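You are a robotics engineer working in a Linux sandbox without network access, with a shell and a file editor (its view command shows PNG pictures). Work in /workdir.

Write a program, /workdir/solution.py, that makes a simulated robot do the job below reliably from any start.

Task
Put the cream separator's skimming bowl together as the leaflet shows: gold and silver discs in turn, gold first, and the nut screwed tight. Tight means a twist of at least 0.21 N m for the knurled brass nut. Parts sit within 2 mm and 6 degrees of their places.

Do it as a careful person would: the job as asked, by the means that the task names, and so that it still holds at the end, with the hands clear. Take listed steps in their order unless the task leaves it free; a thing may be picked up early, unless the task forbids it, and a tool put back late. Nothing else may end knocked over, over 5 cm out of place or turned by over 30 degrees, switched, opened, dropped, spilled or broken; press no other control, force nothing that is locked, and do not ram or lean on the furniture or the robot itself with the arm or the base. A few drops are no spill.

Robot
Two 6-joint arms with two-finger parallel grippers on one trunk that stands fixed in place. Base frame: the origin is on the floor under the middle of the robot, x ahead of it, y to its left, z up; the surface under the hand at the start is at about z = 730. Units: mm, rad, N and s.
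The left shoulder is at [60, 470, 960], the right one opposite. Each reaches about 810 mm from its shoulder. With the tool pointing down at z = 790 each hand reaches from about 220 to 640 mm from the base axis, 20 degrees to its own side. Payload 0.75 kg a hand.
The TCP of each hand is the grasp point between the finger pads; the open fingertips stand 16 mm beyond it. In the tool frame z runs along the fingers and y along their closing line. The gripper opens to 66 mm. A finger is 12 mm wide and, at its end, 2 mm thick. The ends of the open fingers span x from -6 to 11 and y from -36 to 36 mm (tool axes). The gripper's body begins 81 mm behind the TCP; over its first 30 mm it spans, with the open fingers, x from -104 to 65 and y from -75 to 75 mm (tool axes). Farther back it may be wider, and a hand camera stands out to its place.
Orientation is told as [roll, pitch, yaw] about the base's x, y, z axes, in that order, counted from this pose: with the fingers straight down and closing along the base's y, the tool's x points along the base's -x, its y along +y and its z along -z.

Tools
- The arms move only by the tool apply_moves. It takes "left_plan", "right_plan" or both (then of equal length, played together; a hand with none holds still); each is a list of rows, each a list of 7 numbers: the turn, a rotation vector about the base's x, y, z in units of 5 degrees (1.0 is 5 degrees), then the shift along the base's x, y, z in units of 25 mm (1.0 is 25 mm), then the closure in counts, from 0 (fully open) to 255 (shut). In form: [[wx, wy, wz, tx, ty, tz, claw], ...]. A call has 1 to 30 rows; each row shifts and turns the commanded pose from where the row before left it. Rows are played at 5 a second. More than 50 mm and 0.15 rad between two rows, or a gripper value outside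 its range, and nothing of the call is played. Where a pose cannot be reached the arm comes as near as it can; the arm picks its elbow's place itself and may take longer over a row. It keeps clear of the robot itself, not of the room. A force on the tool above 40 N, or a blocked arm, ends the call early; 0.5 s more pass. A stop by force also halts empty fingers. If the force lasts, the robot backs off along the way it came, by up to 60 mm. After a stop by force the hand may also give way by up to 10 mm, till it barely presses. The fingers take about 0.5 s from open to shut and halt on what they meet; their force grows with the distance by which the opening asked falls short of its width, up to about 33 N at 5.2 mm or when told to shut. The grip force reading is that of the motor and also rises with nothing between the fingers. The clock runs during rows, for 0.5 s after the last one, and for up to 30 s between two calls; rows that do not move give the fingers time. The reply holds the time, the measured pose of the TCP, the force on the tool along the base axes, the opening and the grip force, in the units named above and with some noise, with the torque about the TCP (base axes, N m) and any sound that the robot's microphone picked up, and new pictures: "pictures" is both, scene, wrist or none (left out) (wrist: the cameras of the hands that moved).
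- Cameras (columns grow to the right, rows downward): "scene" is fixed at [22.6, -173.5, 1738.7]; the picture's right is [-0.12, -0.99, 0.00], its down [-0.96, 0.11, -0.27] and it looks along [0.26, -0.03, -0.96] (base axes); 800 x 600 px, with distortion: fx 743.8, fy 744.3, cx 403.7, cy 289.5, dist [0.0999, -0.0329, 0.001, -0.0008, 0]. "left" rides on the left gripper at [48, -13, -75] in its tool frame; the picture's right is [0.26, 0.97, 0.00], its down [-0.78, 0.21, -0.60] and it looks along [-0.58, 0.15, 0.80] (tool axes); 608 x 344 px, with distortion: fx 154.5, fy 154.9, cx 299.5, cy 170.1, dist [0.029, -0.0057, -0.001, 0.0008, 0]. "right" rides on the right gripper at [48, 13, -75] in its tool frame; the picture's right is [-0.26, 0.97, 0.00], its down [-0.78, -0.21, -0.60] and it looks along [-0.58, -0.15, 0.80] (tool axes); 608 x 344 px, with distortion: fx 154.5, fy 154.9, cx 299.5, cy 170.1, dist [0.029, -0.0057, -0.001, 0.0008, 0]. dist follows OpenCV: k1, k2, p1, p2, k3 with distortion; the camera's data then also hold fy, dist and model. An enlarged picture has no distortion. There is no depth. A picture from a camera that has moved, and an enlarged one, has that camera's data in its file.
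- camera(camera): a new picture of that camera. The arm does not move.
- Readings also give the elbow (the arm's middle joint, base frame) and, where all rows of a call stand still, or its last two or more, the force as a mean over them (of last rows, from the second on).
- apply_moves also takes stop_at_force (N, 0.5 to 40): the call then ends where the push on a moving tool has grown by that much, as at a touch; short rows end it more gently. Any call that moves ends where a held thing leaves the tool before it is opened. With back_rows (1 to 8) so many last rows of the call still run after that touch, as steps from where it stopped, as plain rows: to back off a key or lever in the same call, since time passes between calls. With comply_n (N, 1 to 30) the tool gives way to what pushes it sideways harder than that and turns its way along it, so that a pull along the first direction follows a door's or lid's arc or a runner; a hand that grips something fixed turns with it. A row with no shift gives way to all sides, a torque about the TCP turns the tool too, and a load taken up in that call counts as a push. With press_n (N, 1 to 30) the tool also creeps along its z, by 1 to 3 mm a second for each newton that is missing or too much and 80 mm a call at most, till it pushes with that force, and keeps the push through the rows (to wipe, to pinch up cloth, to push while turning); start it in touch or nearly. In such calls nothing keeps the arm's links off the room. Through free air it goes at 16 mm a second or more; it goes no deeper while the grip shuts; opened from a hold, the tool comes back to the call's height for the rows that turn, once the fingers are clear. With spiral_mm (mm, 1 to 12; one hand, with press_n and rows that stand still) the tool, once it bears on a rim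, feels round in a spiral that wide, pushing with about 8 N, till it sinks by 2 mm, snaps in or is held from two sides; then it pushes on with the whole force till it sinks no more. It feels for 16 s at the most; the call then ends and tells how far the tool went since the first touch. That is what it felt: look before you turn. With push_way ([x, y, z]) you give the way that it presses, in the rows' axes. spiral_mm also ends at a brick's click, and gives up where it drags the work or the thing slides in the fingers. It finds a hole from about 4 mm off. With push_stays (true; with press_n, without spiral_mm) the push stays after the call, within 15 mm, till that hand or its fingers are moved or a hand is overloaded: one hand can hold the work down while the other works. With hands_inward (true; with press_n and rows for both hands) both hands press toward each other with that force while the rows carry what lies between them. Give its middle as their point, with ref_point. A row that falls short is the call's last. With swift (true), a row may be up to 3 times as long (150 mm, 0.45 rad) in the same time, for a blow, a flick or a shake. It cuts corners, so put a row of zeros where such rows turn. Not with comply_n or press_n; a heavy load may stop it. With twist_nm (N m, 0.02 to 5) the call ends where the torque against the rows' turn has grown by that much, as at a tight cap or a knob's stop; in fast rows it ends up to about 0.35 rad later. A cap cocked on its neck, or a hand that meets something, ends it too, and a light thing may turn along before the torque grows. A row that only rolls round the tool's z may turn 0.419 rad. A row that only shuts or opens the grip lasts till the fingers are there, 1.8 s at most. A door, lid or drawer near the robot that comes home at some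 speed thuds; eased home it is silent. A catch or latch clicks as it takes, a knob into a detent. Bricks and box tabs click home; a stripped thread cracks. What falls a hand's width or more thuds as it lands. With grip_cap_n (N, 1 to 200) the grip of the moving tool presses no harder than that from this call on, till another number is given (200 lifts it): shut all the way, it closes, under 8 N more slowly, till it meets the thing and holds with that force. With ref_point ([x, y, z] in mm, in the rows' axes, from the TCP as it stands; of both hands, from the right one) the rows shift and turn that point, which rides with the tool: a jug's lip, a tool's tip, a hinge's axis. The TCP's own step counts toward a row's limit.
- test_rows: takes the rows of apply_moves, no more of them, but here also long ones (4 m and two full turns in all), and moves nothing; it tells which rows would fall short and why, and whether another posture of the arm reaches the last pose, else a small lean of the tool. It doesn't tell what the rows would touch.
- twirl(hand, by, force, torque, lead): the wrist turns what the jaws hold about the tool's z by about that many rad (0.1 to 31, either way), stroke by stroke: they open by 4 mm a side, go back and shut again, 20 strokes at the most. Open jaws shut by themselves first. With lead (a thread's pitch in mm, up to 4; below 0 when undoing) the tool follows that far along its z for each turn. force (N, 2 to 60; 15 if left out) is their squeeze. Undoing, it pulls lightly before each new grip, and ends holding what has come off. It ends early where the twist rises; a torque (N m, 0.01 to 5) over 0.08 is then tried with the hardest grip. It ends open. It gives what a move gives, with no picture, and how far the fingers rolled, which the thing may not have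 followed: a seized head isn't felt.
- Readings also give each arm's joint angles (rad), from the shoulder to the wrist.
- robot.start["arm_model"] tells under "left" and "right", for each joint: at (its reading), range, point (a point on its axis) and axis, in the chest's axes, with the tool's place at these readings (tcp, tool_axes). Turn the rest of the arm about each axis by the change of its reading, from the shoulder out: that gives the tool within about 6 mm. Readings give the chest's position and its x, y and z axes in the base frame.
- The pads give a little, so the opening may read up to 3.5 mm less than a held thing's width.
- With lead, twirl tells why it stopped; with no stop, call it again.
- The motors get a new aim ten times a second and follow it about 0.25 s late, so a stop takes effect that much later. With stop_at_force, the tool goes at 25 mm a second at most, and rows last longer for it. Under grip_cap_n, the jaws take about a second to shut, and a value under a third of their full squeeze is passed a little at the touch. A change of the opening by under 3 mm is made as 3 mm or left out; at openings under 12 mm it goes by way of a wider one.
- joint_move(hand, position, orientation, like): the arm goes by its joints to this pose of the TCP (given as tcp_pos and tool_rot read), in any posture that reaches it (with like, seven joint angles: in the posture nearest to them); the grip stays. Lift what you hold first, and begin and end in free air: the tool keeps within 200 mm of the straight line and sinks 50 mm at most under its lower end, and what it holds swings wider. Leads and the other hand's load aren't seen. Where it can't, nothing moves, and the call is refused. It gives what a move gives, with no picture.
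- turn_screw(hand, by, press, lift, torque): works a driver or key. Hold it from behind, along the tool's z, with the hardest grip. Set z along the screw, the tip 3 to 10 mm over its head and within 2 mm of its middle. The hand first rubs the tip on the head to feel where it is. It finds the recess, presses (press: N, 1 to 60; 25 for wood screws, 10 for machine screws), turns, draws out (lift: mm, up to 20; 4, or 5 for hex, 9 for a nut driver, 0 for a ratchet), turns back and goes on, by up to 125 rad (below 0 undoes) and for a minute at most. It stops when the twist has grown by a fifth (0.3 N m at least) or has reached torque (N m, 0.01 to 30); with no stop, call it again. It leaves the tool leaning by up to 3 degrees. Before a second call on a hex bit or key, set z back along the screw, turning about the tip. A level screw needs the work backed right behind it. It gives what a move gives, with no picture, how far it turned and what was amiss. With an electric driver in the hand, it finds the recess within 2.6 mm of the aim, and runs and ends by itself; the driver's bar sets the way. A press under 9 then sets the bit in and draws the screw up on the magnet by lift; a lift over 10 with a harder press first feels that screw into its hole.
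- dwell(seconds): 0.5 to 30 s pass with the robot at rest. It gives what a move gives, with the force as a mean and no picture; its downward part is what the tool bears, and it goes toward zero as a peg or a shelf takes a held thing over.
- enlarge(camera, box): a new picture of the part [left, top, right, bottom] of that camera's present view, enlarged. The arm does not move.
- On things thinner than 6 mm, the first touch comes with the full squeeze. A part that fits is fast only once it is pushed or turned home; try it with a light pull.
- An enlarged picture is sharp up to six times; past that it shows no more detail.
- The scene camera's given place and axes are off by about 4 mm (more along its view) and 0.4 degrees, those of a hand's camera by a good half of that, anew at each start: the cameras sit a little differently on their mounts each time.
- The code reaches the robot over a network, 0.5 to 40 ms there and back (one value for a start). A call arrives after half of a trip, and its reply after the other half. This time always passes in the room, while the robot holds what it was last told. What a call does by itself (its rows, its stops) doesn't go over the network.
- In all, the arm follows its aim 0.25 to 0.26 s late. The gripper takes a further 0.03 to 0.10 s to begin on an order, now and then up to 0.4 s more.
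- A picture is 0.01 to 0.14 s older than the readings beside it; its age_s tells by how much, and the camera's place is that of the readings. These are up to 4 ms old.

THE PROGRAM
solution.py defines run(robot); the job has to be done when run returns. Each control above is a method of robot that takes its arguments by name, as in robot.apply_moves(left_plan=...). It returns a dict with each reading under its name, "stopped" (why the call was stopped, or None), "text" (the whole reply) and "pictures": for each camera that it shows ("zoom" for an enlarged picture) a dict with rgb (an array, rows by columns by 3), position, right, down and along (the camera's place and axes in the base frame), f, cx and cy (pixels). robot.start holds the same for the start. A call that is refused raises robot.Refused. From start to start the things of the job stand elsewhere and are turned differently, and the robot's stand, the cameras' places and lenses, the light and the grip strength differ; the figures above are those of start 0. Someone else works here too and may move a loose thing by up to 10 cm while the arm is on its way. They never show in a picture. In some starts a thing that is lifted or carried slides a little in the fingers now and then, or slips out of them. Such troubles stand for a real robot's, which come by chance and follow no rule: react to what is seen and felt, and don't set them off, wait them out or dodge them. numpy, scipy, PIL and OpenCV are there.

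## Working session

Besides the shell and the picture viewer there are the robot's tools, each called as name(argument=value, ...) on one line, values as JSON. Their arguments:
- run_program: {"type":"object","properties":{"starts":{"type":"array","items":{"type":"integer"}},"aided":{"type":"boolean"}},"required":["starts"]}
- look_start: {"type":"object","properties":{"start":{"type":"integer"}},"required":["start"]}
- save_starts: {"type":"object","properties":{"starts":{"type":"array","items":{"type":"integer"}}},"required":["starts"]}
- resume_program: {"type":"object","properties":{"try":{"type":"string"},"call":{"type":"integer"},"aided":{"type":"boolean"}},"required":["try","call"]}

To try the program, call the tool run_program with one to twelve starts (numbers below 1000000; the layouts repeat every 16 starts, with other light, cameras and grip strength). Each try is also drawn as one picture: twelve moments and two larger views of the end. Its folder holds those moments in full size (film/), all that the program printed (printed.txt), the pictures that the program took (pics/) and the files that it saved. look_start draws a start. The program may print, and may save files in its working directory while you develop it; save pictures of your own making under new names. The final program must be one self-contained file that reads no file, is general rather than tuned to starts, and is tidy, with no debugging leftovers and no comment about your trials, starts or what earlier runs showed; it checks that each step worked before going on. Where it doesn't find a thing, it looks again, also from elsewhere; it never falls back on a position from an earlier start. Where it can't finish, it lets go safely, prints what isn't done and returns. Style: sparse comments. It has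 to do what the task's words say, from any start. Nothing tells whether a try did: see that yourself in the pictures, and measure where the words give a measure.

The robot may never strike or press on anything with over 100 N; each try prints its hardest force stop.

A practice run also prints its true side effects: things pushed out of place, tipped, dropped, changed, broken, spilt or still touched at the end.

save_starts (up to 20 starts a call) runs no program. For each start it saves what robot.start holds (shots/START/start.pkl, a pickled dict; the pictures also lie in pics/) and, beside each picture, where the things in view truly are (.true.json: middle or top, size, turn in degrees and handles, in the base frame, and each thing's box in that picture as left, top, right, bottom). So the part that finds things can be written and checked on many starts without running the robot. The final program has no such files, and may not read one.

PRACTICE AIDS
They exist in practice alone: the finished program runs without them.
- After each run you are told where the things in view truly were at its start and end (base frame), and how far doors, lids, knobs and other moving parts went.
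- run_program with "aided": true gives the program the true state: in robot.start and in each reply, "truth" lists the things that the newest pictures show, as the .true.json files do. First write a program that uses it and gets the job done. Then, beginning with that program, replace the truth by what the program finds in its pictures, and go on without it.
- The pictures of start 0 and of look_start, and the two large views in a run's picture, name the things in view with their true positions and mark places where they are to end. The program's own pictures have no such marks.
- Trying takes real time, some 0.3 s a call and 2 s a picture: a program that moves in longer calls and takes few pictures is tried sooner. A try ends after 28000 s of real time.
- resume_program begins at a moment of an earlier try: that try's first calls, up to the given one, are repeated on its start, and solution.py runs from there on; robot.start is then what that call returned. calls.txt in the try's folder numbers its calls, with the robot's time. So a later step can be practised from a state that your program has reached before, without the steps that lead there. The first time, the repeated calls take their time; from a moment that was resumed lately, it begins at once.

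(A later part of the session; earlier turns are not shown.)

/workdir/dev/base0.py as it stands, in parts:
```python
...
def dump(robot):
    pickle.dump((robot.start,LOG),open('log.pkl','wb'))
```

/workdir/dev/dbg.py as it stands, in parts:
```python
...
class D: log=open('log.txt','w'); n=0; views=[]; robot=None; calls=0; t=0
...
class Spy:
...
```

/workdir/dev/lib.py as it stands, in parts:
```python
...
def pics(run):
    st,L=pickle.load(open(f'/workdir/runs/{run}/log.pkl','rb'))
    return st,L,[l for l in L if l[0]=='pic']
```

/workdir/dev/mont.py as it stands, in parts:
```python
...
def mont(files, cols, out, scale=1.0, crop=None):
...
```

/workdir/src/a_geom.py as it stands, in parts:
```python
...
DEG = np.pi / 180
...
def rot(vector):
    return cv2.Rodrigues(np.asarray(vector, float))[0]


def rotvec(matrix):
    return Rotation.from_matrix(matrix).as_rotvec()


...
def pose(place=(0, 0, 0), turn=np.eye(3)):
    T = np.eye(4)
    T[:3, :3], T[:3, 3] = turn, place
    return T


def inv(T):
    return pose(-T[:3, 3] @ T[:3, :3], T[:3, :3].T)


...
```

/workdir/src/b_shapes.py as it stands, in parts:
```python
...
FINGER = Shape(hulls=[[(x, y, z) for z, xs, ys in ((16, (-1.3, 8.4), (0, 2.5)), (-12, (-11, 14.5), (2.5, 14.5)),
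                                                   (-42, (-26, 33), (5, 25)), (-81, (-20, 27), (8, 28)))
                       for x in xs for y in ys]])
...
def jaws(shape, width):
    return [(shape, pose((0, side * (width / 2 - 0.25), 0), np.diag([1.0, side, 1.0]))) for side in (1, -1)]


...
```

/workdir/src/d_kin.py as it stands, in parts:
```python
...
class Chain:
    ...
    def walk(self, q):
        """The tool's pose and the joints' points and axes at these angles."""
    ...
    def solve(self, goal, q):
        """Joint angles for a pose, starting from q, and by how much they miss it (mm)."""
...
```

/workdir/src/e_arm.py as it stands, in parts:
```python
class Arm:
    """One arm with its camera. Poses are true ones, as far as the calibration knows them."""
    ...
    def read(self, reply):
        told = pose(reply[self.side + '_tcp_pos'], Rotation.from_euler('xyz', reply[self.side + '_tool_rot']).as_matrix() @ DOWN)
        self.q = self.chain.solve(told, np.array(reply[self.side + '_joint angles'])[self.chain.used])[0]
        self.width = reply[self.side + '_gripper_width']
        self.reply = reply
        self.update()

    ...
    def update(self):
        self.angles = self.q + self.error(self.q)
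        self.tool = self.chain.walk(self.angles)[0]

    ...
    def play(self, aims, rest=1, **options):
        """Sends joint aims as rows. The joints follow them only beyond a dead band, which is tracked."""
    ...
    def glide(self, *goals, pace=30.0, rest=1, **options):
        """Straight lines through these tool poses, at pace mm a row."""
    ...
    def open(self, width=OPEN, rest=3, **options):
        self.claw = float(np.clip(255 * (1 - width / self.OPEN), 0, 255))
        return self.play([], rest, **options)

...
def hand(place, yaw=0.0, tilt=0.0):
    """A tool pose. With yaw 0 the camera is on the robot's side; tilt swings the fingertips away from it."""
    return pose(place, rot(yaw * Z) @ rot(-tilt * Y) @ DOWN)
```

```bash
cd /workdir; cat src/c_view.py src/d_kin.py
```

```text
# ---------------------------------------------------------------- pictures

class View:
    """A picture without distortion. Poses that it is asked about are in the camera's frame."""

    def __init__(self, picture, blinds=()):
        self.rgb = np.asarray(picture['rgb'], np.float32)
        self.f, self.centre = picture['f'], np.array([picture['cx'], picture['cy']])
        self.size = np.array(self.rgb.shape[1::-1])
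        self.smooth = cv2.GaussianBlur(self.rgb, (0, 0), 0.8)
        self.blinds = list(blinds)
        self.fields = {}
        slope = norm(self.smooth[:, 1:] - self.smooth[:, :-1])
        self.grain = float(np.clip(np.percentile(slope, 45), 0.5, 3))

    def project(self, points):
        return self.centre + self.f * points[..., :2] / np.maximum(points[..., 2:], 1)

    def ray(self, pixels):
        xy = (np.asarray(pixels, float) - self.centre) / self.f
        return np.concatenate([xy, np.ones_like(xy[..., :1])], -1)

    def within(self, pixels, margin=3):
        return ((pixels > margin) & (pixels < self.size - 1 - margin)).all(-1)

    def free(self, points):
        """Which points (camera frame) are in the picture and not behind the fingers or their load."""
        seen = self.within(self.project(points)) & (points[:, 2] > 10)
        for shape, T in self.blinds:
            back = inv(T)
            seen &= ~shape.hides(apply(back, points), back[:3, 3], 1.0)
        return seen

    @staticmethod
    def sample(image, pixels):
        pixels = pixels.astype(np.float32)
        return cv2.remap(image, pixels[..., 0], pixels[..., 1], cv2.INTER_LINEAR, borderMode=cv2.BORDER_REPLICATE)

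    def colour(self, points):
        points = points[self.free(points)]
        return np.median(self.sample(self.smooth, self.project(points)[None])[0], 0) if len(points) else np.full(3, np.nan)

    def field(self, blur):
        """Edge directions as doubled angles, with strong edges saturated."""
        if blur not in self.fields:
            image = cv2.GaussianBlur(self.rgb, (0, 0), max(0.6, 0.4 * blur))
            gx, gy = cv2.Scharr(image, -1, 1, 0) / 32, cv2.Scharr(image, -1, 0, 1) / 32
            a, b, c = (gx * gx).sum(2), (gy * gy).sum(2), (gx * gy).sum(2)
            J = np.dstack([a - b, 2 * c]) / (a + b + (3.5 * self.grain / max(1, 0.4 * blur)) ** 2)[..., None]
            self.fields[blur] = cv2.GaussianBlur(J, (0, 0), 0.6 * blur)
        return self.fields[blur]

    def outline(self, group, M):
        """Visible edge points and their directions, for a list of (shape, pose) whose frame is at M."""
        eye = inv(M)[:3, 3]
        edges = [(T, *shape.edges(apply(inv(T), eye))) for shape, T in group]
        points = np.vstack([apply(T, p) for T, p, _ in edges])
        ways = np.vstack([w @ T[:3, :3].T for T, _, w in edges])
        seen = self.free(apply(M, points))
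        for shape, T in group:
            back = inv(T)
            seen &= ~shape.hides(apply(back, points), apply(back, eye), -0.25)
        return points[seen], ways[seen]

    def normals(self, M, points, ways):
        pixels = self.project(apply(M, points))
        along = unit(self.project(apply(M, points + 0.1 * ways)) - pixels)
        return pixels, np.stack([along[..., 1], -along[..., 0]], -1)

    def probe(self, pixels, normals, reach):
        """Offset to the likeliest edge along each normal, and that edge's strength from 0 to 1."""
        s = np.arange(-np.ceil(reach) - 1.5, np.ceil(reach) + 1.6, 0.5)
        line = pixels[:, None] + s[None, :, None] * normals[:, None]
        side = normals[:, None, ::-1] * [1, -1]
        rows = [self.sample(self.smooth, line + k * side) for k in (-1.2, 0, 1.2)]
        mean = sum(rows) / 3
        g, s = norm(mean[:, 2:] - mean[:, :-2]), s[1:-1]
        skew = norm(rows[2] - rows[0])[:, 1:-1] / 2.4
        left, mid, right = g[:, :-2], g[:, 1:-1], g[:, 2:]
        peak = (mid >= left) & (mid > right) & (mid > 2 * skew[:, 1:-1])
        strength = peak * mid ** 2 / (mid ** 2 + (3 * self.grain) ** 2)
        k = np.argmax(strength * mid ** 0.25 * np.exp(-0.7 * (s[1:-1] / reach) ** 2), 1)
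        i = np.arange(len(k))
        bend = np.minimum(left[i, k] - 2 * mid[i, k] + right[i, k], -1e-6)
        return s[1:-1][k] + 0.25 * np.clip((left[i, k] - right[i, k]) / bend, -2, 2), strength[i, k]

    def refine(self, group, M, prior, spread, reach):
        """Pulls pose M onto the edges; the prior pose holds with this spread (mm and rad, thing's axes)."""
        scale = self.f / max(M[2, 3], 30)
        fine = max(1.0, 0.3 * scale)
        weight = np.diag(1 / np.asarray(spread, float) ** 2)
        for reach in np.geomspace(max(reach, 2 * fine), 1.5 * fine, 6):
            points, ways = self.outline(group, M)
            if len(points) < 12:
                return Fit(M, np.zeros((6, 6)), 0.0, 0)
            pixels, normals = self.normals(M, points, ways)
            offset, strength = self.probe(pixels, normals, reach)
            P = apply(M, points)
            pull = np.c_[normals, -(normals * P[:, :2]).sum(1) / P[:, 2]] * (self.f / P[:, 2:]) @ M[:3, :3]
            J = np.c_[pull, np.cross(points, pull)]
            x, off_prior = np.zeros(6), unstep(inv(M) @ prior)
            for _ in range(4):
                w = strength / (1 + ((offset - J @ x) / (0.45 * reach)) ** 2) ** 2 / (1.2 * reach) ** 2
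                info = J.T @ (J * w[:, None])
                x = np.linalg.solve(info + weight, J.T @ (w * offset) + weight @ off_prior)
            M = M @ step(x)
        near = strength * np.exp(-0.5 * ((offset - J @ x) / (0.7 * fine)) ** 2)
        return Fit(M, info, float(near.mean()), len(points))

    def locate(self, group, M, spread, tries=3):
        """Searches round pose M for the best match of the edges, then refines it."""
        spread = np.asarray(spread, float)
        points, ways = self.outline(group, M)
        if len(points) < 12:
            return Fit(M, np.zeros((6, 6)), 0.0, 0)
        every = max(1, len(points) // 110)
        points, ways = points[::every], ways[::every]
        middle = points.mean(0)
        depth = apply(M, middle)[2]
        scale = self.f / depth
        span = 2.2 * spread[:3].max() * scale
        blur = int(np.clip(round(span / 11), 1, 6))
        grid = np.arange(-np.ceil(span / blur), np.ceil(span / blur) + 1) * blur
        shifts = np.stack(np.meshgrid(grid, grid), -1).reshape(-1, 2)
        shifts = shifts[norm(shifts) <= span + blur]
        field, found = self.field(blur), []
        size = norm(points - middle).max()
        count = int(np.clip(4 * tries * size * scale * (spread[3:].max() + spread[2] / depth) / blur, 1, 16 * tries))
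        for draw in 4 * ((0.5 + np.arange(count)[:, None] * 1.1673 ** -np.arange(1.0, 5)) % 1 - 0.5):
            turned = M @ pose(middle) @ step(np.r_[0, 0, 0, draw[:3] * spread[3:]]) @ pose(-middle)
            guess = shifted(turned, unit(apply(M, middle)) * draw[3] * spread[2])
            pixels, n = self.normals(guess, points, ways)
            J = self.sample(field, shifts[:, None] + pixels[None])
            score = (J[..., 0] @ (n[:, 0] ** 2 - n[:, 1] ** 2) + J[..., 1] @ (2 * n[:, 0] * n[:, 1])) / len(points)
            score *= 1 - 0.15 * (norm(shifts) / span) ** 2
            best = np.argmax(score)
            found.append((score[best], shifted(guess, np.r_[shifts[best] / scale, 0])))
        found.sort(key=lambda item: -item[0])
        fits = [self.refine(group, guess, M, spread, 1.6 * blur + 1) for _, guess in found[:tries]]
        return max(fits, key=lambda fit: fit.match)


class Fit:
    def __init__(self, M, info, match, count):
        self.M, self.info, self.match, self.count = M, info, match, count


# ---------------------------------------------------------------- arms

class Chain:
    """An arm's six joints, from the model that the robot gives at the start."""
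    MASSES = np.array([0.8, 0.8, 0.35, 0.4, 0.7])

    def __init__(self, start, side):
        model, used = start['arm_model'][side], [0, 1, 3, 4, 5, 6]
        chest = pose(start['chest position'], np.array(start['chest axes']).T)
        self.used, self.at = used, np.array(model['at'])[used]
        self.range = np.array(model['range'])[used]
        self.points = apply(chest, np.array(model['point'])[used])
        self.axes = unit(np.array(model['axis'])[used]) @ chest[:3, :3].T
        self.tool = chest @ pose(model['tcp'], rot(rotvec(np.array(model['tool_axes']).T)))
        self.shoulder = self.points[1]

    def walk(self, q):
        """The tool's pose and the joints' points and axes at these angles."""
        T, points, axes = np.eye(4), [], []
        for point, axis, angle in zip(self.points, self.axes, q - self.at):
            points.append(apply(T, point))
            axes.append(T[:3, :3] @ axis)
            R = rot(axis * angle)
            T = T @ pose(point - R @ point, R)
        return T @ self.tool, np.array(points), np.array(axes)

    def jacobian(self, q):
        T, points, axes = self.walk(q)
        return T, np.c_[np.cross(axes, T[:3, 3] - points), axes].T

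    def loads(self, q):
        """The torque of the links' weight on each joint, N m."""
        T, p, axes = self.walk(q)
        middles = np.array([0.35 * p[1] + 0.65 * p[2], 0.65 * p[2] + 0.35 * p[4], 0.15 * p[2] + 0.85 * p[4],
                            0.55 * p[4] + 0.45 * p[5], apply(T, (-10, 0, -100))])
        return np.array([np.cross(middles[max(j - 1, 0):] - p[j], -Z) @ axes[j] @ self.MASSES[max(j - 1, 0):]
                         for j in range(6)]) * 9.81e-3

    def solve(self, goal, q):
        """Joint angles for a pose, starting from q, and by how much they miss it (mm)."""
        q, lever = q.copy(), np.array([1, 1, 1, 200, 200, 200])
        for _ in range(40):
            T, J = self.jacobian(q)
            miss = np.r_[goal[:3, 3] - T[:3, 3], rotvec(goal[:3, :3] @ T[:3, :3].T)] * lever
            if norm(miss) < 0.02:
                break
            J = J * lever[:, None]
            change = np.linalg.solve(J.T @ J + 20 * np.eye(6), J.T @ miss)
            q = np.clip(q + change / max(1, np.abs(change).max() / 0.3), *self.range.T)
        return q, norm(miss)
```

```bash
cd /workdir; cat src/e_arm.py dev/dbg.py dev/x1.py dev/mk.sh dev/lib.py dev/mont.py
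```

```text
class Arm:
    """One arm with its camera. Poses are true ones, as far as the calibration knows them."""
    PLAY = np.array([2.5, 9.0, 5.5, 3.0, 3.0, 3.0]) * 1e-3
    JITTER = np.array([0.05, 0.05, 0.05, 0.15, 0.15, 0.15]) * DEG
    OPEN = 66.0

    def __init__(self, robot, side):
        self.robot, self.side, self.chain = robot, side, Chain(robot.start, side)
        self.state = np.zeros(8)  # joint offsets, sag of shoulder and elbow, then x, y, yaw of each anchor
        self.doubt = np.diag((np.array([1.0, 1.2, 1.2, 3.0, 2.5, 4.5, 0.06, 0.06]) * DEG) ** 2)
        self.anchors = {}
        self.claw, self.load, self.held = 0.0, None, None
        self.read(robot.start)
        self.aim, self.slack = self.q.copy(), np.zeros(6)
        picture = robot.start['pictures'][side]
        self.lens = picture
        axes = rot(rotvec(np.array([picture['right'], picture['down'], picture['along']]).T))
        self.eye = inv(self.chain.walk(self.q)[0]) @ pose(picture['position'], axes)

    def read(self, reply):
        told = pose(reply[self.side + '_tcp_pos'], Rotation.from_euler('xyz', reply[self.side + '_tool_rot']).as_matrix() @ DOWN)
        self.q = self.chain.solve(told, np.array(reply[self.side + '_joint angles'])[self.chain.used])[0]
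        self.width = reply[self.side + '_gripper_width']
        self.reply = reply
        self.update()

    def error(self, q):
        return self.state[:6] + np.r_[0, self.state[6:8] * self.chain.loads(q)[1:3], 0, 0, 0]

    def update(self):
        self.angles = self.q + self.error(self.q)
        self.tool = self.chain.walk(self.angles)[0]

    @property
    def camera(self):
        return self.tool @ self.eye

    # ---- moving

    def play(self, aims, rest=1, **options):
        """Sends joint aims as rows. The joints follow them only beyond a dead band, which is tracked."""
        before, rows = self.chain.walk(self.aim)[0], []
        for aim in aims:
            T = self.chain.walk(aim)[0]
            rows.append([*(rotvec(T[:3, :3] @ before[:3, :3].T) / (5 * DEG)), *((T[:3, 3] - before[:3, 3]) / 25), self.claw])
            before = T
        rows += [[0, 0, 0, 0, 0, 0, self.claw]] * rest
        bias, stopped = self.aim - self.q - self.slack, None
        while rows and not stopped:
            plan = {self.side + '_plan': np.array(rows[:30], float).tolist()}
            self.read(self.robot.apply_moves(**plan, **options))
            rows, stopped = rows[30:], self.reply['stopped']
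        if stopped:
            self.aim, self.slack = self.q + bias, np.zeros(6)
        elif len(aims):
            self.aim = aims[-1]
            self.slack = np.clip(self.aim - self.q - bias, -self.PLAY, self.PLAY)
        return stopped

    def glide(self, *goals, pace=30.0, rest=1, **options):
        """Straight lines through these tool poses, at pace mm a row."""
        bias, slack = self.aim - self.q - self.slack, self.slack
        start, angles, q, aims = self.tool, self.angles, self.q, []
        for goal in goals:
            shift, turn = goal[:3, 3] - start[:3, 3], rotvec(goal[:3, :3] @ start[:3, :3].T)
            count = int(max(norm(shift) / pace, norm(turn) / 0.11, 0)) + 1
            for k in np.arange(1, count + 1) / count:
                angles, miss = self.chain.solve(pose(start[:3, 3] + k * shift, rot(k * turn) @ start[:3, :3]), angles)
                if miss > 3:
                    raise Trouble('a pose is out of reach of the %s arm' % self.side)
                before, q = q, angles - self.error(angles)
                slack = np.where(np.abs(q - before) > 6e-4, np.sign(q - before) * self.PLAY, slack)
                aims.append(q + bias + slack)
            start = goal
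        return self.play(aims, rest, **options)

    def miss(self, goal, point=(0, 0, 10)):
        return norm(apply(goal, point) - apply(self.tool, point)) + 40 * norm(rotvec(goal[:3, :3] @ self.tool[:3, :3].T))

    def settle(self, goal, within=0.7, point=(0, 0, 10), tries=5):
        for _ in range(tries):
            if self.miss(goal, point) <= within:
                break
            self.glide(goal, pace=12, rest=2)

    def open(self, width=OPEN, rest=3, **options):
        self.claw = float(np.clip(255 * (1 - width / self.OPEN), 0, 255))
        return self.play([], rest, **options)

    # ---- seeing

    def view(self, points=None, margin=8.0):
        """An enlarged picture that takes in these points of the room, or else the whole view."""
        size = np.array(self.lens['rgb'].shape[1::-1])
        low, high = np.zeros(2), size
        if points is not None:
            P = apply(inv(self.camera), points)
            depth = np.maximum(P[:, 2:], 25)
            pixels = [self.lens['cx'], self.lens['cy']] + self.lens['f'] * P[:, :2] / depth
            pad = self.lens['f'] * margin / depth
            low = np.clip((pixels - pad).min(0), 0, size - 40)
            high = np.clip((pixels + pad).max(0), low + 40, size)
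        self.read(self.robot.enlarge(camera=self.side, box=[int(v) for v in (*low, *high)]))
        view = View(self.reply['pictures']['zoom'], [(shape, inv(self.eye) @ T) for shape, T in jaws(FINGER, self.width)])
        view.camera = self.camera
        return view

    def view_of(self, group, W, margin=8.0):
        return self.view(np.vstack([apply(W @ T, shape.points) for shape, T in group]), margin)

    def find(self, view, group, W, spread, tries=3):
        """Fits a group that should be near W. Its load hides things from this camera."""
        blinds = view.blinds
        if self.load is not None:
            view.blinds = blinds + [(self.load.shape, inv(self.eye) @ self.held)]
        fit = view.locate(group, inv(self.camera) @ W, spread, tries)
        view.blinds = blinds
        fit.W = self.camera @ fit.M
        return fit

    def aim_camera(self):
        """Finds the camera's place on the hand from the open fingers."""
        group = jaws(FINGERTIP, self.width)
        view = self.view_of(group, self.tool, 10)
        view.blinds = []
        fit = view.locate(group, inv(self.eye), [3, 3, 3, 0.004, 0.004, 0.004], tries=8)
        if fit.match > 0.7:
            self.eye = inv(fit.M)
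        return fit.match > 0.7

    # ---- calibrating

    def anchor(self, name, W=None):
        """The pose of a thing that stays put; given W, it is entered as new."""
        if W is not None:
            if name not in self.anchors:
                self.anchors[name] = len(self.state)
                self.state, self.doubt = np.pad(self.state, (0, 3)), np.pad(self.doubt, (0, 3))
            k = slice(self.anchors[name], self.anchors[name] + 3)
            self.state[k] = W[0, 3], W[1, 3], heading(W[:3, 0])
            self.doubt[k, :] = self.doubt[:, k] = 0
            self.doubt[k, k] = np.diag([60.0, 60.0, 0.3]) ** 2
        x, y, yaw = self.state[self.anchors[name]:][:3]
        return standing(x, y, TABLE, yaw)

    def levers(self, W, name):
        """How the seen pose of a thing at W moves with the joints, and with the whole state."""
        _, points, axes = self.chain.walk(self.angles)
        J = np.c_[np.cross(axes, W[:3, 3] - points), axes].T
        H = np.zeros((6, len(self.state)))
        H[:, :6], H[:, 6:8] = J, J[:, 1:3] * self.chain.loads(self.q)[1:3]
        if name:
            H[[0, 1, 5], self.anchors[name] + np.arange(3)] = -1
        return J, H

    def spread(self, W, name=None):
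        H = self.levers(W, name)[1]
        return np.minimum(np.sqrt(np.diag(H @ self.doubt @ H.T)), [16, 16, 12, 0.06, 0.06, 0.1]) + [1.5, 1.5, 2, 0.015, 0.015, 0.015]

    def learn(self, fit, name=None, height=TABLE):
        """Kalman update from a fit: of an anchor, or of a thing that stands upright at a known height."""
        prior = self.state.copy()
        self.doubt[:6, :6] += np.diag(self.JITTER ** 2) * 0.05
        for _ in range(3):
            W = self.camera @ fit.M
            A = self.anchor(name) if name else pose((*W[:2, 3], height), rot(swing(W[:3, 2], Z)) @ W[:3, :3])
            e = np.r_[W[:3, 3] - A[:3, 3], rotvec(W[:3, :3] @ A[:3, :3].T)]
            J, H = self.levers(W, name)
            turn = np.kron(np.eye(2), W[:3, :3])
            noise = 4 * turn @ np.linalg.inv(fit.info + np.diag([1e-3] * 3 + [1] * 3)) @ turn.T + (J * self.JITTER ** 2) @ J.T
            noise += np.diag([0.2, 0.2, 0.5, 0.005, 0.005, 0.002] if name else [1e3, 1e3, 0.7, 0.008, 0.008, 10]) ** 2
            surprise = H @ (self.state - prior) - e
            S = H @ self.doubt @ H.T
            noise *= max(1, surprise @ np.linalg.solve(S + noise, surprise) / 12) ** 2
            gain = self.doubt @ H.T @ np.linalg.inv(S + noise)
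            self.state = prior + gain @ surprise
            self.update()
        self.doubt = self.doubt - gain @ (S + noise) @ gain.T
        fit.W = self.camera @ fit.M


def hand(place, yaw=0.0, tilt=0.0):
    """A tool pose. With yaw 0 the camera is on the robot's side; tilt swings the fingertips away from it."""
    return pose(place, rot(yaw * Z) @ rot(-tilt * Y) @ DOWN)



# ================= DEV ONLY =================
import pickle, os, time
np.set_printoptions(precision=1,suppress=True,linewidth=200)
class D: log=open('log.txt','w'); n=0; views=[]; robot=None; calls=0; t=0
def say(*a):
    print('%4d %5.0f'%(D.calls,D.t),*a,file=D.log,flush=True)
def fmt(W): return '%s lean %s yaw %.0f'%(W[:3,3],swing(Z,W[:3,2]*np.sign(W[2,2]))[:2]/DEG,heading(W[:3,0])/DEG)
def snap(view,group,M,text):
    im=np.ascontiguousarray(view.rgb[...,::-1].astype('u1'))
    p,_=view.outline(group,M)
    for u in view.project(apply(M,p)): cv2.circle(im,tuple(np.int32(u*16)),11,(255,0,255),-1,cv2.LINE_AA,4)
    D.n+=1; cv2.putText(im,'%d c%d %s'%(D.n,D.calls,text),(4,14),0,0.5,(0,255,255),1,cv2.LINE_AA)
    os.makedirs('v',exist_ok=True); cv2.imwrite('v/%04d.jpg'%D.n,im,[1,88]); return D.n
def nameof(group): return '+'.join(dict.fromkeys(k for s,_ in group for k,v in globals().items() if v is s))
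_locate=View.locate
def locate(self,group,M,spread,tries=3):
    f=_locate(self,group,M,spread,tries)
    if not getattr(D,'quiet',0):
        n=snap(self,group,f.M,'%s %.2f'%(nameof(group),f.match))
        say('  v%d'%n,nameof(group),'m %.2f n %d'%(f.match,f.count),fmt(self.camera@f.M),'d',(self.camera@f.M)[:3,3]-(self.camera@M)[:3,3])
    return f
View.locate=locate
_view=Arm.view
def view(self,*a,**k):
    v=_view(self,*a,**k)
    D.views.append(dict(call=D.calls,side=self.side,f=v.f,centre=v.centre,camera=v.camera,eye=self.eye,width=self.width,q=self.q,held=self.held))
    return v
Arm.view=view
class Spy:
    def __init__(s,r): s.r=r; s.start=r.start; s.Refused=r.Refused; D.robot=s; D.truth=r.start.get('truth'); D.t=r.start['t']
    def __getattr__(s,n):
        def f(**k):
            out=getattr(s.r,n)(**k)
            if n!='test_rows': D.calls+=1
            D.t=out.get('t',D.t)
            if out.get('stopped'): say('  STOP',n,out['stopped'])
            extra=[l for l in out['text'].split('\n') if not l.startswith(('t:','left_','right_','chest','left joints','right joints'))]
            if n not in('enlarge','camera') and extra: say('  TEXT',n,extra)
            if out.get('truth'): D.truth=out['truth']
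            return out
        return f
def truth(name): return [t for t in D.truth if name in t['name']]
def finish():
    pickle.dump(D.views,open('views.pkl','wb'))
def blue_spot(view):
    im=view.smooth; m=((im[...,2]-im[...,0]>22)&(im[...,2]>1.3*im[...,0])).astype('u1')
    n,l,st,c=cv2.connectedComponentsWithStats(m); k=1+np.argmax(st[1:,4]*(c[1:,1]<220))
    px=np.argwhere(l==k)[:,::-1]; d=view.ray(px)@view.camera[:3,:3].T
    return (view.camera[:3,3]+d*((750-view.camera[2,3])/d[:,2:])).mean(0)
def run(robot):
    robot=Spy(robot); a=Arm(robot,'right'); b=Arm(robot,'left')
    b.glide(hand((300,330,1000)))
    a.glide(hand((400,-200,940)),rest=2); e0=a.eye
    say(a.aim_camera(),a.eye[:3,3]-e0[:3,3])
    v=a.view(); H=blue_spot(v); g=alone(HOLDER)
    W=standing(H[0],H[1],TABLE); v=a.view_of(g,W,25)
    f=a.find(v,g,W,[9,9,10,.05,.05,.12],8); a.anchor('holder',f.W); a.learn(f,'holder')
    for off,yaw,tilt in (((20,0,130),0,0),((-10,-70,130),45,5),((0,40,150),-25,0),((-50,0,140),30,25),((50,-40,180),0,-15),((0,0,120),40,0),((0,0,120),0,0)):
        W=a.anchor('holder'); a.glide(hand(W[:3,3]+off,yaw*DEG,tilt*DEG),rest=2)
        f=a.find(a.view_of(g,W,12),g,W,a.spread(W,'holder'),4); a.learn(f,'holder'); say('state',a.state[:8]/DEG,a.state[8:])
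    rng=np.random.default_rng(1); W=a.anchor('holder')
    for k in range(12):
        G=hand(W[:3,3]+[0,0,110]+rng.normal(size=3)*(15 if k%3==0 else 1.5),40*DEG) if k%3==0 else shifted(G,rng.normal(size=3)*1.5 if k%3==1 else -10*Z)
        out=[]
        for i in range(4):
            a.glide(G,pace=12 if k%3!=2 else 4,rest=2); out.append('%s %.1f'%(a.tool[:3,3]-G[:3,3],a.miss(G)))
            if a.miss(G)<0.5: break
        say(' | '.join(out))
        f=a.find(a.view_of(g,W,8),g,W,a.spread(W,'holder'),3)
    finish()
#!/bin/sh
cd /workdir; cat src/[a-z]_*.py dev/dbg.py $1 > solution.py; python3 -m py_compile solution.py
import glob, pickle, sys, time
sys.path.insert(0,'/workdir/dev')
for _f in sorted(glob.glob('/workdir/src/[a-y]_*.py')): exec(compile(open(_f).read(),_f,'exec'))
from mont import mont
np.set_printoptions(precision=2,suppress=True,linewidth=170)
def campose(q): 
    R=np.array([q['right'],q['down'],q['along']]).T; u,_,v=np.linalg.svd(R); return pose(q['position'],u@v)
def toolpose(r,h): return pose(r[h+'_tcp_pos'],Rotation.from_euler('xyz',r[h+'_tool_rot']).as_matrix()@DOWN)
def oldview(l):
    q,r,h=l[3],l[4],l[1]
    C=campose(q); T=toolpose(r,h); E=inv(C)@T; w=r[h+'_gripper_width']
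    v=View(q,[(FINGER,E@pose((0,s*w/2,0),np.diag([1,s,1.]))) for s in (1,-1)])
    v.cam,v.tool,v.q,v.width=C,T,np.array(r[h+'_joint angles']),w
    return v
def draw(v,group,M,im=None,col=(255,0,255),text=None):
    if im is None: im=np.ascontiguousarray(v.rgb[...,::-1].astype('u1'))
    p,_=v.outline(group,M)
    for u in v.project(apply(M,p)): cv2.circle(im,tuple(np.int32(u*16)),13,col,-1,cv2.LINE_AA,4)
    if text: cv2.putText(im,text,(4,14),0,0.5,(0,255,255),1,cv2.LINE_AA)
    return im
def pics(run):
    st,L=pickle.load(open(f'/workdir/runs/{run}/log.pkl','rb'))
    return st,L,[l for l in L if l[0]=='pic']
import sys, cv2, numpy as np
def mont(files, cols, out, scale=1.0, crop=None):
    ims=[]
    for f in files:
        im=cv2.imread(f) if isinstance(f,str) else f
        if crop: im=im[crop[1]:crop[3],crop[0]:crop[2]]
        if scale!=1: im=cv2.resize(im,None,fx=scale,fy=scale,interpolation=cv2.INTER_AREA if scale<1 else cv2.INTER_CUBIC)
        ims.append(im)
    h=max(i.shape[0] for i in ims); w=max(i.shape[1] for i in ims)
    rows=(len(ims)+cols-1)//cols
    M=np.zeros((rows*h,cols*w,3),np.uint8)
    for k,i in enumerate(ims):
        M[k//cols*h:k//cols*h+i.shape[0],k%cols*w:k%cols*w+i.shape[1]]=i
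    cv2.imwrite(out,M)
```

```bash
cd /workdir; python3 - <<'E'
import sys; sys.path.insert(0,'dev')
from lib import *
np.set_printoptions(precision=6)
st,L,P=pics('005_start4')
for l in P[:3]:
    print({k:v for k,v in l[3].items() if k!='rgb'}, l[4]['right_tcp_pos'], l[4]['right_tool_rot'])
print(open('runs/008_start4/printed.txt').read()[-1500:])
E
ls runs/008_start4 runs/005_start4 | head -30; cat runs/008_start4/calls.txt
```

```text
{'position': array([ 318.6, -179.4, 1034.7]), 'right': array([ 0.2528,  0.9674, -0.0102]), 'down': array([ 0.775 , -0.1962,  0.6007]), 'along': array([ 0.5791, -0.1598, -0.7995]), 'f': 153.6, 'cx': 300.1, 'cy': 169.3, 'age_s': 0.04} [367.2, -192.7, 960.4] [-0.012, -0.002, 0.003]
{'position': array([ 387.7, -128.7,  953.9]), 'right': array([ 0.2538,  0.9672, -0.0105]), 'down': array([ 0.7746, -0.1968,  0.6012]), 'along': array([ 0.5794, -0.1607, -0.7991]), 'f': 153.6, 'cx': 300.1, 'cy': 169.3, 'age_s': 0.041} [436.2, -142.3, 879.4] [-0.012, -0.002, 0.002]
{'position': array([ 387.7, -128.7,  953.9]), 'right': array([ 0.2538,  0.9672, -0.0105]), 'down': array([ 0.7746, -0.1968,  0.6012]), 'along': array([ 0.5794, -0.1607, -0.7991]), 'f': 572.1, 'cx': 293.3, 'cy': 404.1, 'age_s': 0.037} [436.2, -142.3, 879.4] [-0.012, -0.002, 0.002]
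Traceback (most recent call last):
  File "solution.py", line 624, in run
    say(a.aim_camera(),a.eye[:3,3]-e0[:3,3])
        ~~~~~~~~~~~~^^
  File "solution.py", line 507, in aim_camera
    view = self.view_of(group, self.tool, 10)
  File "solution.py", line 492, in view_of
    return self.view(np.vstack([apply(W @ T, shape.points) for shape, T in group]), margin)
           ~~~~~~~~~^^^^^^^^^^^^^^^^^^^^^^^^^^^^^^^^^^^^^^^^^^^^^^^^^^^^^^^^^^^^^^^^^^^^^^^
  File "solution.py", line 595, in view
    v=_view(self,*a,**k)
  File "solution.py", line 486, in view
    self.read(self.robot.enlarge(camera=self.side, box=[int(v) for v in (*low, *high)]))
    ~~~~~~~~~^^^^^^^^^^^^^^^^^^^^^^^^^^^^^^^^^^^^^^^^^^^^^^^^^^^^^^^^^^^^^^^^^^^^^^^^^^^
  File "solution.py", line 404, in read
    told = pose(reply[self.side + '_tcp_pos'], Rotation.from_euler('xyz', reply[self.side + '_tool_rot']).as_matrix() @ DOWN)
                ~~~~~^^^^^^^^^^^^^^^^^^^^^^^^
KeyError: 'right_tcp_pos'

runs/005_start4:
calls.txt
film
film.png
log.pkl
pics
printed.txt
solution.py

runs/008_start4:
calls.txt
film
film.png
log.txt
pics
printed.txt
solution.py
1 2.8 s apply_moves
2 4.9 s apply_moves
3 4.9 s enlarge
```

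```bash
cd /workdir; python3 - <<'E'
s=open('src/e_arm.py').read()
s=s.replace('''        picture = robot.start['pictures'][side]
        self.lens = picture
        axes = rot(rotvec(np.array([picture['right'], picture['down'], picture['along']]).T))
        self.eye = inv(self.chain.walk(self.q)[0]) @ pose(picture['position'], axes)
''','''        self.lens = robot.start['pictures'][side]
        self.eye = self.mount = inv(self.chain.walk(self.q)[0]) @ camera_pose(self.lens)
''')
s=s.replace('''        self.read(self.robot.enlarge(camera=self.side, box=[int(v) for v in (*low, *high)]))
        view = View(self.reply['pictures']['zoom'], [(shape, inv(self.eye) @ T) for shape, T in jaws(FINGER, self.width)])
''','''        picture = self.robot.enlarge(camera=self.side, box=[int(v) for v in (*low, *high)])['pictures']['zoom']
        self.q = self.chain.solve(camera_pose(picture) @ inv(self.mount), self.q)[0]
        self.update()
        view = View(picture, [(shape, inv(self.eye) @ T) for shape, T in jaws(FINGER, self.width)])
''')
open('src/e_arm.py','w').write(s)
s=open('src/c_view.py').read()
s=s.replace('''class View:
''','''def camera_pose(picture):
    return pose(picture['position'], rot(rotvec(np.array([picture['right'], picture['down'], picture['along']]).T)))


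class View:
''')
open('src/c_view.py','w').write(s)
E
sh dev/mk.sh dev/x1.py
```

```text
(no output)
```

run_program(starts=[4], aided=true)

```text
start 4: the program ran to its end; ended at 82 s after 79 calls; force stops 0; side effects: none; picture: runs/009_start4/film.png
truly, at the start (base frame, mm): bowl foot with spindle middle [449.0, -222.0, 778.0], turned -101.0 degrees; red sealing ring middle [337.0, -289.0, 744.0], turned -83.0 degrees; feed tube middle [449.0, -462.0, 757.0], turned -107.0 degrees; gold cone disc middle [365.0, 27.0, 760.0], turned -88.0 degrees; silver cone disc middle [280.0, -62.0, 760.0], turned -88.0 degrees; gold cone disc middle [276.0, 112.0, 760.0], turned -88.0 degrees; silver cone disc middle [452.0, 30.0, 760.0], turned -88.0 degrees; gold cone disc middle [367.0, -59.0, 760.0], turned -88.0 degrees; silver cone disc middle [363.0, 114.0, 760.0], turned -88.0 degrees; gold cone disc middle [454.0, -57.0, 760.0], turned -88.0 degrees; silver cone disc middle [278.0, 25.0, 760.0], turned -88.0 degrees; gold cone disc middle [450.0, 117.0, 760.0], turned -88.0 degrees; white top cone middle [272.0, -168.0, 743.0], turned -118.0 degrees; bowl hood middle [271.0, -446.0, 763.0], turned 9.0 degrees; knurled brass nut middle [274.0, -566.0, 737.0], turned 13.0 degrees; square socket rest middle [455.0, -295.0, 740.0], turned -90.0 degrees
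truly, at the end (base frame, mm): bowl foot with spindle middle [449.0, -222.0, 778.0], turned -101.0 degrees; red sealing ring middle [337.0, -289.0, 744.0], turned -83.0 degrees; feed tube middle [449.0, -462.0, 757.0], turned -107.0 degrees; gold cone disc middle [365.0, 27.0, 760.0], turned -88.0 degrees; silver cone disc middle [280.0, -62.0, 760.0], turned -88.0 degrees; gold cone disc middle [276.0, 112.0, 760.0], turned -88.0 degrees; silver cone disc middle [452.0, 30.0, 760.0], turned -88.0 degrees; gold cone disc middle [367.0, -59.0, 760.0], turned -88.0 degrees; silver cone disc middle [363.0, 114.0, 760.0], turned -88.0 degrees; gold cone disc middle [454.0, -57.0, 760.0], turned -88.0 degrees; silver cone disc middle [278.0, 25.0, 760.0], turned -88.0 degrees; gold cone disc middle [450.0, 117.0, 760.0], turned -88.0 degrees; white top cone middle [272.0, -168.0, 743.0], turned -118.0 degrees; bowl hood middle [271.0, -446.0, 763.0], turned 9.0 degrees; pegged seal rest middle [337.0, -289.0, 739.0], turned -83.0 degrees; square socket rest middle [455.0, -295.0, 740.0], turned -90.0 degrees
```

```bash
cd /workdir; cat runs/009_start4/log.txt; python3 -c "
import sys,glob; sys.path.insert(0,'dev')
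from mont import mont
f=sorted(glob.glob('runs/009_start4/v/*.jpg')); mont(f[:9],3,'dev/m0.png',0.8)"
```

```text
   3     5   v1 FINGERTIP m 0.94 n 132 [ 400.9 -200.   934.8] lean [-0.3  0.1] yaw 180 d [ 3.9  0.1 -3. ]
   3     5 True [ 3.9 -0.  -3. ]
   5     5   v2 HOLDER m 0.20 n 234 [ 402.7 -167.2  738.7] lean [0.5 0.4] yaw -6 d [11.8 20.1  8.7]
   7     7   v3 HOLDER m 0.20 n 231 [ 402.3 -168.2  725.5] lean [-1.1  0.3] yaw -5 d [-0.9  3.1 -4.5]
   7     7 state [ 0.   0.3  0.6  0.6 -0.7 -2.3 -0.   0. ] [ 398.7 -164.    -0.1]
   9     9   v4 HOLDER m 0.20 n 179 [ 402.8 -162.2  731.4] lean [-0.7  0.2] yaw -3 d [4.  1.9 1.4]
   9     9 state [ 0.1  0.3  1.7  0.3 -1.9 -3.7 -0.1  0. ] [ 400.2 -164.4   -0. ]
  11    13   v5 HOLDER m 0.18 n 241 [ 406.7 -159.2  729.9] lean [-0.4  0.3] yaw -2 d [ 6.6  5.2 -0.1]
  11    13 state [ 0.2  0.2  1.5  0.4 -1.5 -2.6 -0.  -0. ] [ 399.4 -163.8   -0. ]
  13    16   v6 HOLDER m 0.14 n 244 [ 399.8 -156.1  731.6] lean [-0.6 -0.1] yaw -2 d [0.4 7.7 1.6]
  13    16 state [ 0.6 -0.5  2.8  1.4 -1.3 -2.5 -0.   0. ] [ 387.9 -161.7   -0. ]
  15    18   v7 HOLDER m 0.19 n 226 [ 388.4 -161.8  727.8] lean [-0.5  0.2] yaw -2 d [ 0.5 -0.2 -2.2]
  15    18 state [ 0.6 -0.4  2.7  1.5 -1.2 -2.6 -0.1 -0. ] [ 387.8 -161.6   -0. ]
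  17    21   v8 HOLDER m 0.20 n 232 [ 386.7 -160.2  727.7] lean [-0.6 -0.1] yaw -2 d [-1.1  1.4 -2.3]
  17    21 state [ 0.7 -0.6  3.   1.5 -1.3 -2.7 -0.1  0. ] [ 386.2 -161.    -0. ]
  19    24   v9 HOLDER m 0.21 n 233 [ 384.5 -159.9  727.9] lean [-0.3 -0.1] yaw -2 d [-1.7  1.1 -2.1]
  19    24 state [ 0.9 -0.8  3.2  1.4 -1.3 -2.7 -0.1  0. ] [ 384.4 -160.9   -0. ]
  23    29 [0.5 0.8 3.4] 4.4 | [-0.6  1.  -0.5] 1.6 | [-0.5  0.1  0.6] 1.0 | [ 0.6 -0.6  1.2] 1.8
  24    29   v10 HOLDER m 0.22 n 233 [ 384.8 -160.1  729.4] lean [-0.2  0.1] yaw -2 d [ 0.4  0.8 -0.6]
  28    34 [ 0.8 -0.2  0.3] 0.9 | [-0.9  0.4 -1.4] 1.8 | [-0.7 -1.1 -1.1] 2.0 | [0.2 0.9 0.4] 1.2
  29    34   v11 HOLDER m 0.23 n 233 [ 385.7 -159.7  728.9] lean [-0.1  0.2] yaw -2 d [ 1.3  1.1 -1.1]
  33    39 [0.2 0.1 1.6] 2.1 | [-1.5 -2.4 -2.5] 4.2 | [ 0.  -0.2  0.8] 1.0 | [0.7 0.7 0.1] 1.2
  34    39   v12 HOLDER m 0.20 n 233 [ 384.8 -160.   730.3] lean [0. 0.] yaw -2 d [0.3 0.9 0.3]
  38    44 [-0.4 -0.8 -3.3] 3.8 | [-1.8 -0.4  0.2] 2.0 | [-0.9 -0.2  1. ] 1.5 | [-0.1 -0.1  1.2] 1.5
  39    44   v13 HOLDER m 0.21 n 231 [ 383.7 -159.   730.1] lean [0. 0.] yaw -2 d [-0.7  1.9  0.1]
  43    48 [-0.1 -0.3  0.7] 0.9 | [-0.3  0.   0.8] 0.9 | [0.  0.  0.5] 0.6 | [ 0.9 -0.3 -0.2] 1.1
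  44    48   v14 HOLDER m 0.22 n 233 [ 383.8 -159.   729.3] lean [-0.2 -0.2] yaw -2 d [-0.6  1.8 -0.7]
  48    53 [-0.1 -0.4  0.1] 0.6 | [-0.7 -0.2 -0.7] 1.2 | [ 0.   1.4 -0.4] 1.7 | [ 1.4 -0.3 -0.3] 1.8
  49    53   v15 HOLDER m 0.20 n 231 [ 383.4 -159.2  729.2] lean [-0.1 -0. ] yaw -2 d [-1.1  1.7 -0.8]
  53    58 [-1.7 -0.8 -2.3] 3.4 | [0.1 0.6 0.2] 0.8 | [ 0.  -0.7  0.2] 0.8 | [ 0.5 -0.9  0.4] 1.4
  54    58   v16 HOLDER m 0.19 n 244 [ 383.  -159.3  728.5] lean [-0.5 -0.1] yaw -1 d [-1.4  1.6 -1.5]
  58    63 [-0.9  0.4  1.1] 1.6 | [ 1.  -0.9  1.4] 2.2 | [ 1.7 -0.2  1. ] 2.2 | [1.3 0.5 0.8] 1.9
  59    63   v17 HOLDER m 0.20 n 244 [ 382.9 -159.3  728.8] lean [-0.8  0.1] yaw -1 d [-1.5  1.6 -1.2]
  63    68 [0.2 0.3 1. ] 1.1 | [-0.2  0.1 -0.4] 0.5 | [-0.1  0.8 -0.5] 1.3 | [-1.2 -1.5 -1.9] 3.0
  64    68   v18 HOLDER m 0.20 n 246 [ 381.7 -158.5  728.2] lean [-0.2 -0.2] yaw -2 d [-2.7  2.4 -1.8]
  68    72 [-0.3 -1.5 -2.8] 3.5 | [-0.5 -0.1 -0.3] 0.9 | [ 0.2 -0.   1. ] 1.2 | [-0.4 -1.3 -0.8] 1.6
  69    72   v19 HOLDER m 0.18 n 246 [ 383.  -159.1  728.8] lean [-0.7  0.2] yaw -1 d [-1.4  1.8 -1.2]
  73    77 [-1.1 -2.6 -1.9] 3.5 | [0.6 1.4 1.8] 2.6 | [0.8 1.2 1.8] 2.6 | [1.1 0.3 1.6] 2.2
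  74    77   v20 HOLDER m 0.20 n 244 [ 383.3 -159.4  729.7] lean [-0.6  0.1] yaw -1 d [-1.2  1.5 -0.3]
  78    82 [-0.3 -1.2  1. ] 1.7 | [-0.8 -1.1 -2. ] 2.7 | [-1.2 -0.6 -1.7] 2.3 | [-0.1 -0.4 -0.5] 1.0
  79    82   v21 HOLDER m 0.20 n 244 [ 382.4 -159.1  728.6] lean [-0.2  0.2] yaw -2 d [-2.   1.8 -1.4]
```

View /workdir/dev/m0.png

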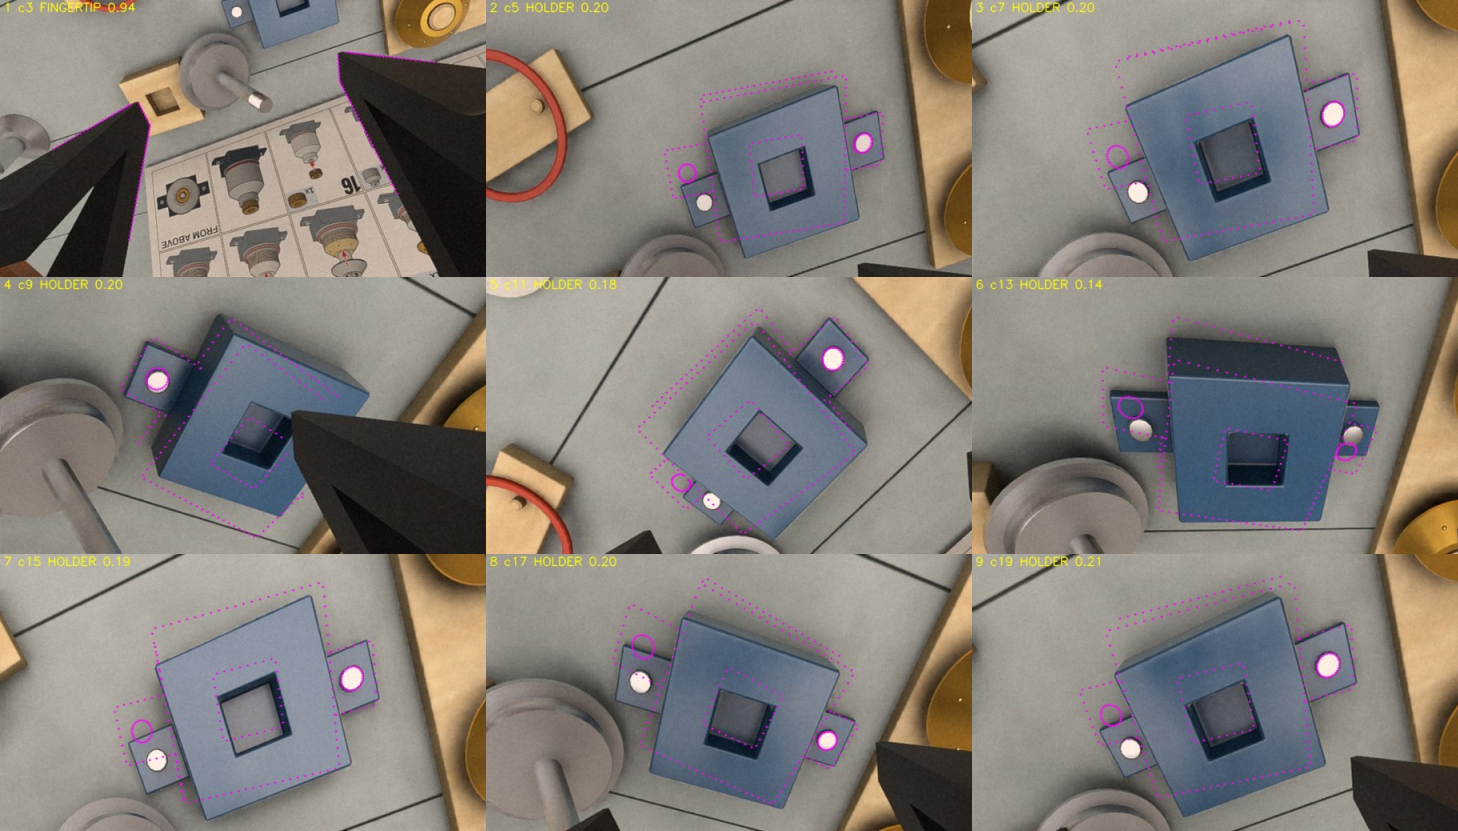

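```bash
cd /workdir; cat > dev/x2.py <<'E'
def run(robot):
    robot=Spy(robot); a=Arm(robot,'right'); b=Arm(robot,'left')
    b.glide(hand((300,330,1000)))
    rng=np.random.default_rng(1); L=[]
    for G in (hand((400,-170,860),40*DEG),hand((470,-200,860),20*DEG)):
        a.glide(G,rest=3); a0=a.aim.copy()
        for k in range(90):
            aim=a.aim+rng.normal(size=6)*np.array([4,10,8,5,5,5])*1e-3*(0.4 if k%10>5 else 1)-0.15*(a.aim-a0)
            rest=(0,2,2,4)[k%4]
            a.play([aim],rest)
            q1=a.q.copy(); t=D.t
            if k%3==0: a.play([],3); q2=a.q.copy()
            else: q2=None
            L.append((aim,rest,q1,q2,t,a.reply['right_contact_force']))
    pickle.dump(L,open('id.pkl','wb'))
E
sh dev/mk.sh dev/x2.py
```

```text
(no output)
```

run_program(starts=[4,7], aided=true)

```text
start 4: the program ran to its end; ended at 276 s after 243 calls; force stops 0; side effects: none; picture: runs/010_start4/film.png
truly, at the start (base frame, mm): bowl foot with spindle middle [449.0, -222.0, 778.0], turned -101.0 degrees; red sealing ring middle [337.0, -289.0, 744.0], turned -83.0 degrees; feed tube middle [449.0, -462.0, 757.0], turned -107.0 degrees; gold cone disc middle [365.0, 27.0, 760.0], turned -88.0 degrees; silver cone disc middle [280.0, -62.0, 760.0], turned -88.0 degrees; gold cone disc middle [276.0, 112.0, 760.0], turned -88.0 degrees; silver cone disc middle [452.0, 30.0, 760.0], turned -88.0 degrees; gold cone disc middle [367.0, -59.0, 760.0], turned -88.0 degrees; silver cone disc middle [363.0, 114.0, 760.0], turned -88.0 degrees; gold cone disc middle [454.0, -57.0, 760.0], turned -88.0 degrees; silver cone disc middle [278.0, 25.0, 760.0], turned -88.0 degrees; gold cone disc middle [450.0, 117.0, 760.0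], turned -88.0 degrees; white top cone middle [272.0, -168.0, 743.0], turned -118.0 degrees; bowl hood middle [271.0, -446.0, 763.0], turned 9.0 degrees; knurled brass nut middle [274.0, -566.0, 737.0], turned 13.0 degrees; square socket rest middle [455.0, -295.0, 740.0], turned -90.0 degrees
truly, at the end (base frame, mm): bowl foot with spindle middle [449.0, -222.0, 778.0], turned -101.0 degrees; red sealing ring middle [337.0, -289.0, 744.0], turned -83.0 degrees; feed tube middle [449.0, -462.0, 757.0], turned -107.0 degrees; gold cone disc middle [365.0, 27.0, 760.0], turned -88.0 degrees; silver cone disc middle [280.0, -62.0, 760.0], turned -88.0 degrees; gold cone disc middle [276.0, 112.0, 760.0], turned -88.0 degrees; silver cone disc middle [452.0, 30.0, 760.0], turned -88.0 degrees; gold cone disc middle [367.0, -59.0, 760.0], turned -88.0 degrees; silver cone disc middle [363.0, 114.0, 760.0], turned -88.0 degrees; gold cone disc middle [454.0, -57.0, 760.0], turned -88.0 degrees; silver cone disc middle [278.0, 25.0, 760.0], turned -88.0 degrees; gold cone disc middle [450.0, 117.0, 760.0], turned -88.0 degrees; white top cone middle [272.0, -168.0, 743.0], turned -118.0 degrees; bowl hood middle [271.0, -446.0, 763.0], turned 9.0 degrees; knurled brass nut middle [274.0, -566.0, 737.0], turned 13.0 degrees; square socket rest middle [455.0, -295.0, 740.0], turned -90.0 degrees

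start 7: the program ran to its end; ended at 283 s after 243 calls; force stops 0; side effects: none; picture: runs/010_start7/film.png
truly, at the start (base frame, mm): bowl foot with spindle middle [453.0, -421.0, 779.0], turned 76.0 degrees; red sealing ring middle [288.0, -257.0, 744.0], turned -82.0 degrees; feed tube middle [254.0, -97.0, 757.0], turned 171.0 degrees; gold cone disc middle [347.0, 84.0, 760.0], turned -86.0 degrees; silver cone disc middle [266.0, -8.0, 760.0], turned -86.0 degrees; gold cone disc middle [255.0, 166.0, 760.0], turned -86.0 degrees; silver cone disc middle [434.0, 90.0, 760.0], turned -86.0 degrees; gold cone disc middle [353.0, -3.0, 760.0], turned -86.0 degrees; silver cone disc middle [342.0, 171.0, 760.0], turned -86.0 degrees; gold cone disc middle [440.0, 3.0, 760.0], turned -86.0 degrees; silver cone disc middle [261.0, 79.0, 760.0], turned -86.0 degrees; gold cone disc middle [429.0, 177.0, 760.0], turned -86.0 degrees; white top cone middle [283.0, -387.0, 743.0], turned -124.0 degrees; bowl hood middle [303.0, -504.0, 763.0], turned -161.0 degrees; knurled brass nut middle [584.0, -417.0, 737.0], turned 54.0 degrees; pegged draining board middle [347.0, 84.0, 750.0], turned -86.0 degrees
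truly, at the end (base frame, mm): bowl foot with spindle middle [453.0, -421.0, 779.0], turned 76.0 degrees; red sealing ring middle [288.0, -257.0, 744.0], turned -82.0 degrees; feed tube middle [254.0, -97.0, 757.0], turned 171.0 degrees; gold cone disc middle [347.0, 84.0, 760.0], turned -86.0 degrees; silver cone disc middle [266.0, -8.0, 760.0], turned -86.0 degrees; gold cone disc middle [255.0, 166.0, 760.0], turned -86.0 degrees; silver cone disc middle [434.0, 90.0, 760.0], turned -86.0 degrees; gold cone disc middle [353.0, -3.0, 760.0], turned -86.0 degrees; silver cone disc middle [342.0, 171.0, 760.0], turned -86.0 degrees; gold cone disc middle [440.0, 3.0, 760.0], turned -86.0 degrees; silver cone disc middle [261.0, 79.0, 760.0], turned -86.0 degrees; gold cone disc middle [429.0, 177.0, 760.0], turned -86.0 degrees; white top cone middle [283.0, -387.0, 743.0], turned -124.0 degrees; bowl hood middle [303.0, -504.0, 763.0], turned -161.0 degrees; knurled brass nut middle [584.0, -417.0, 737.0], turned 54.0 degrees; square socket rest middle [455.0, -295.0, 740.0], turned -90.0 degrees
```

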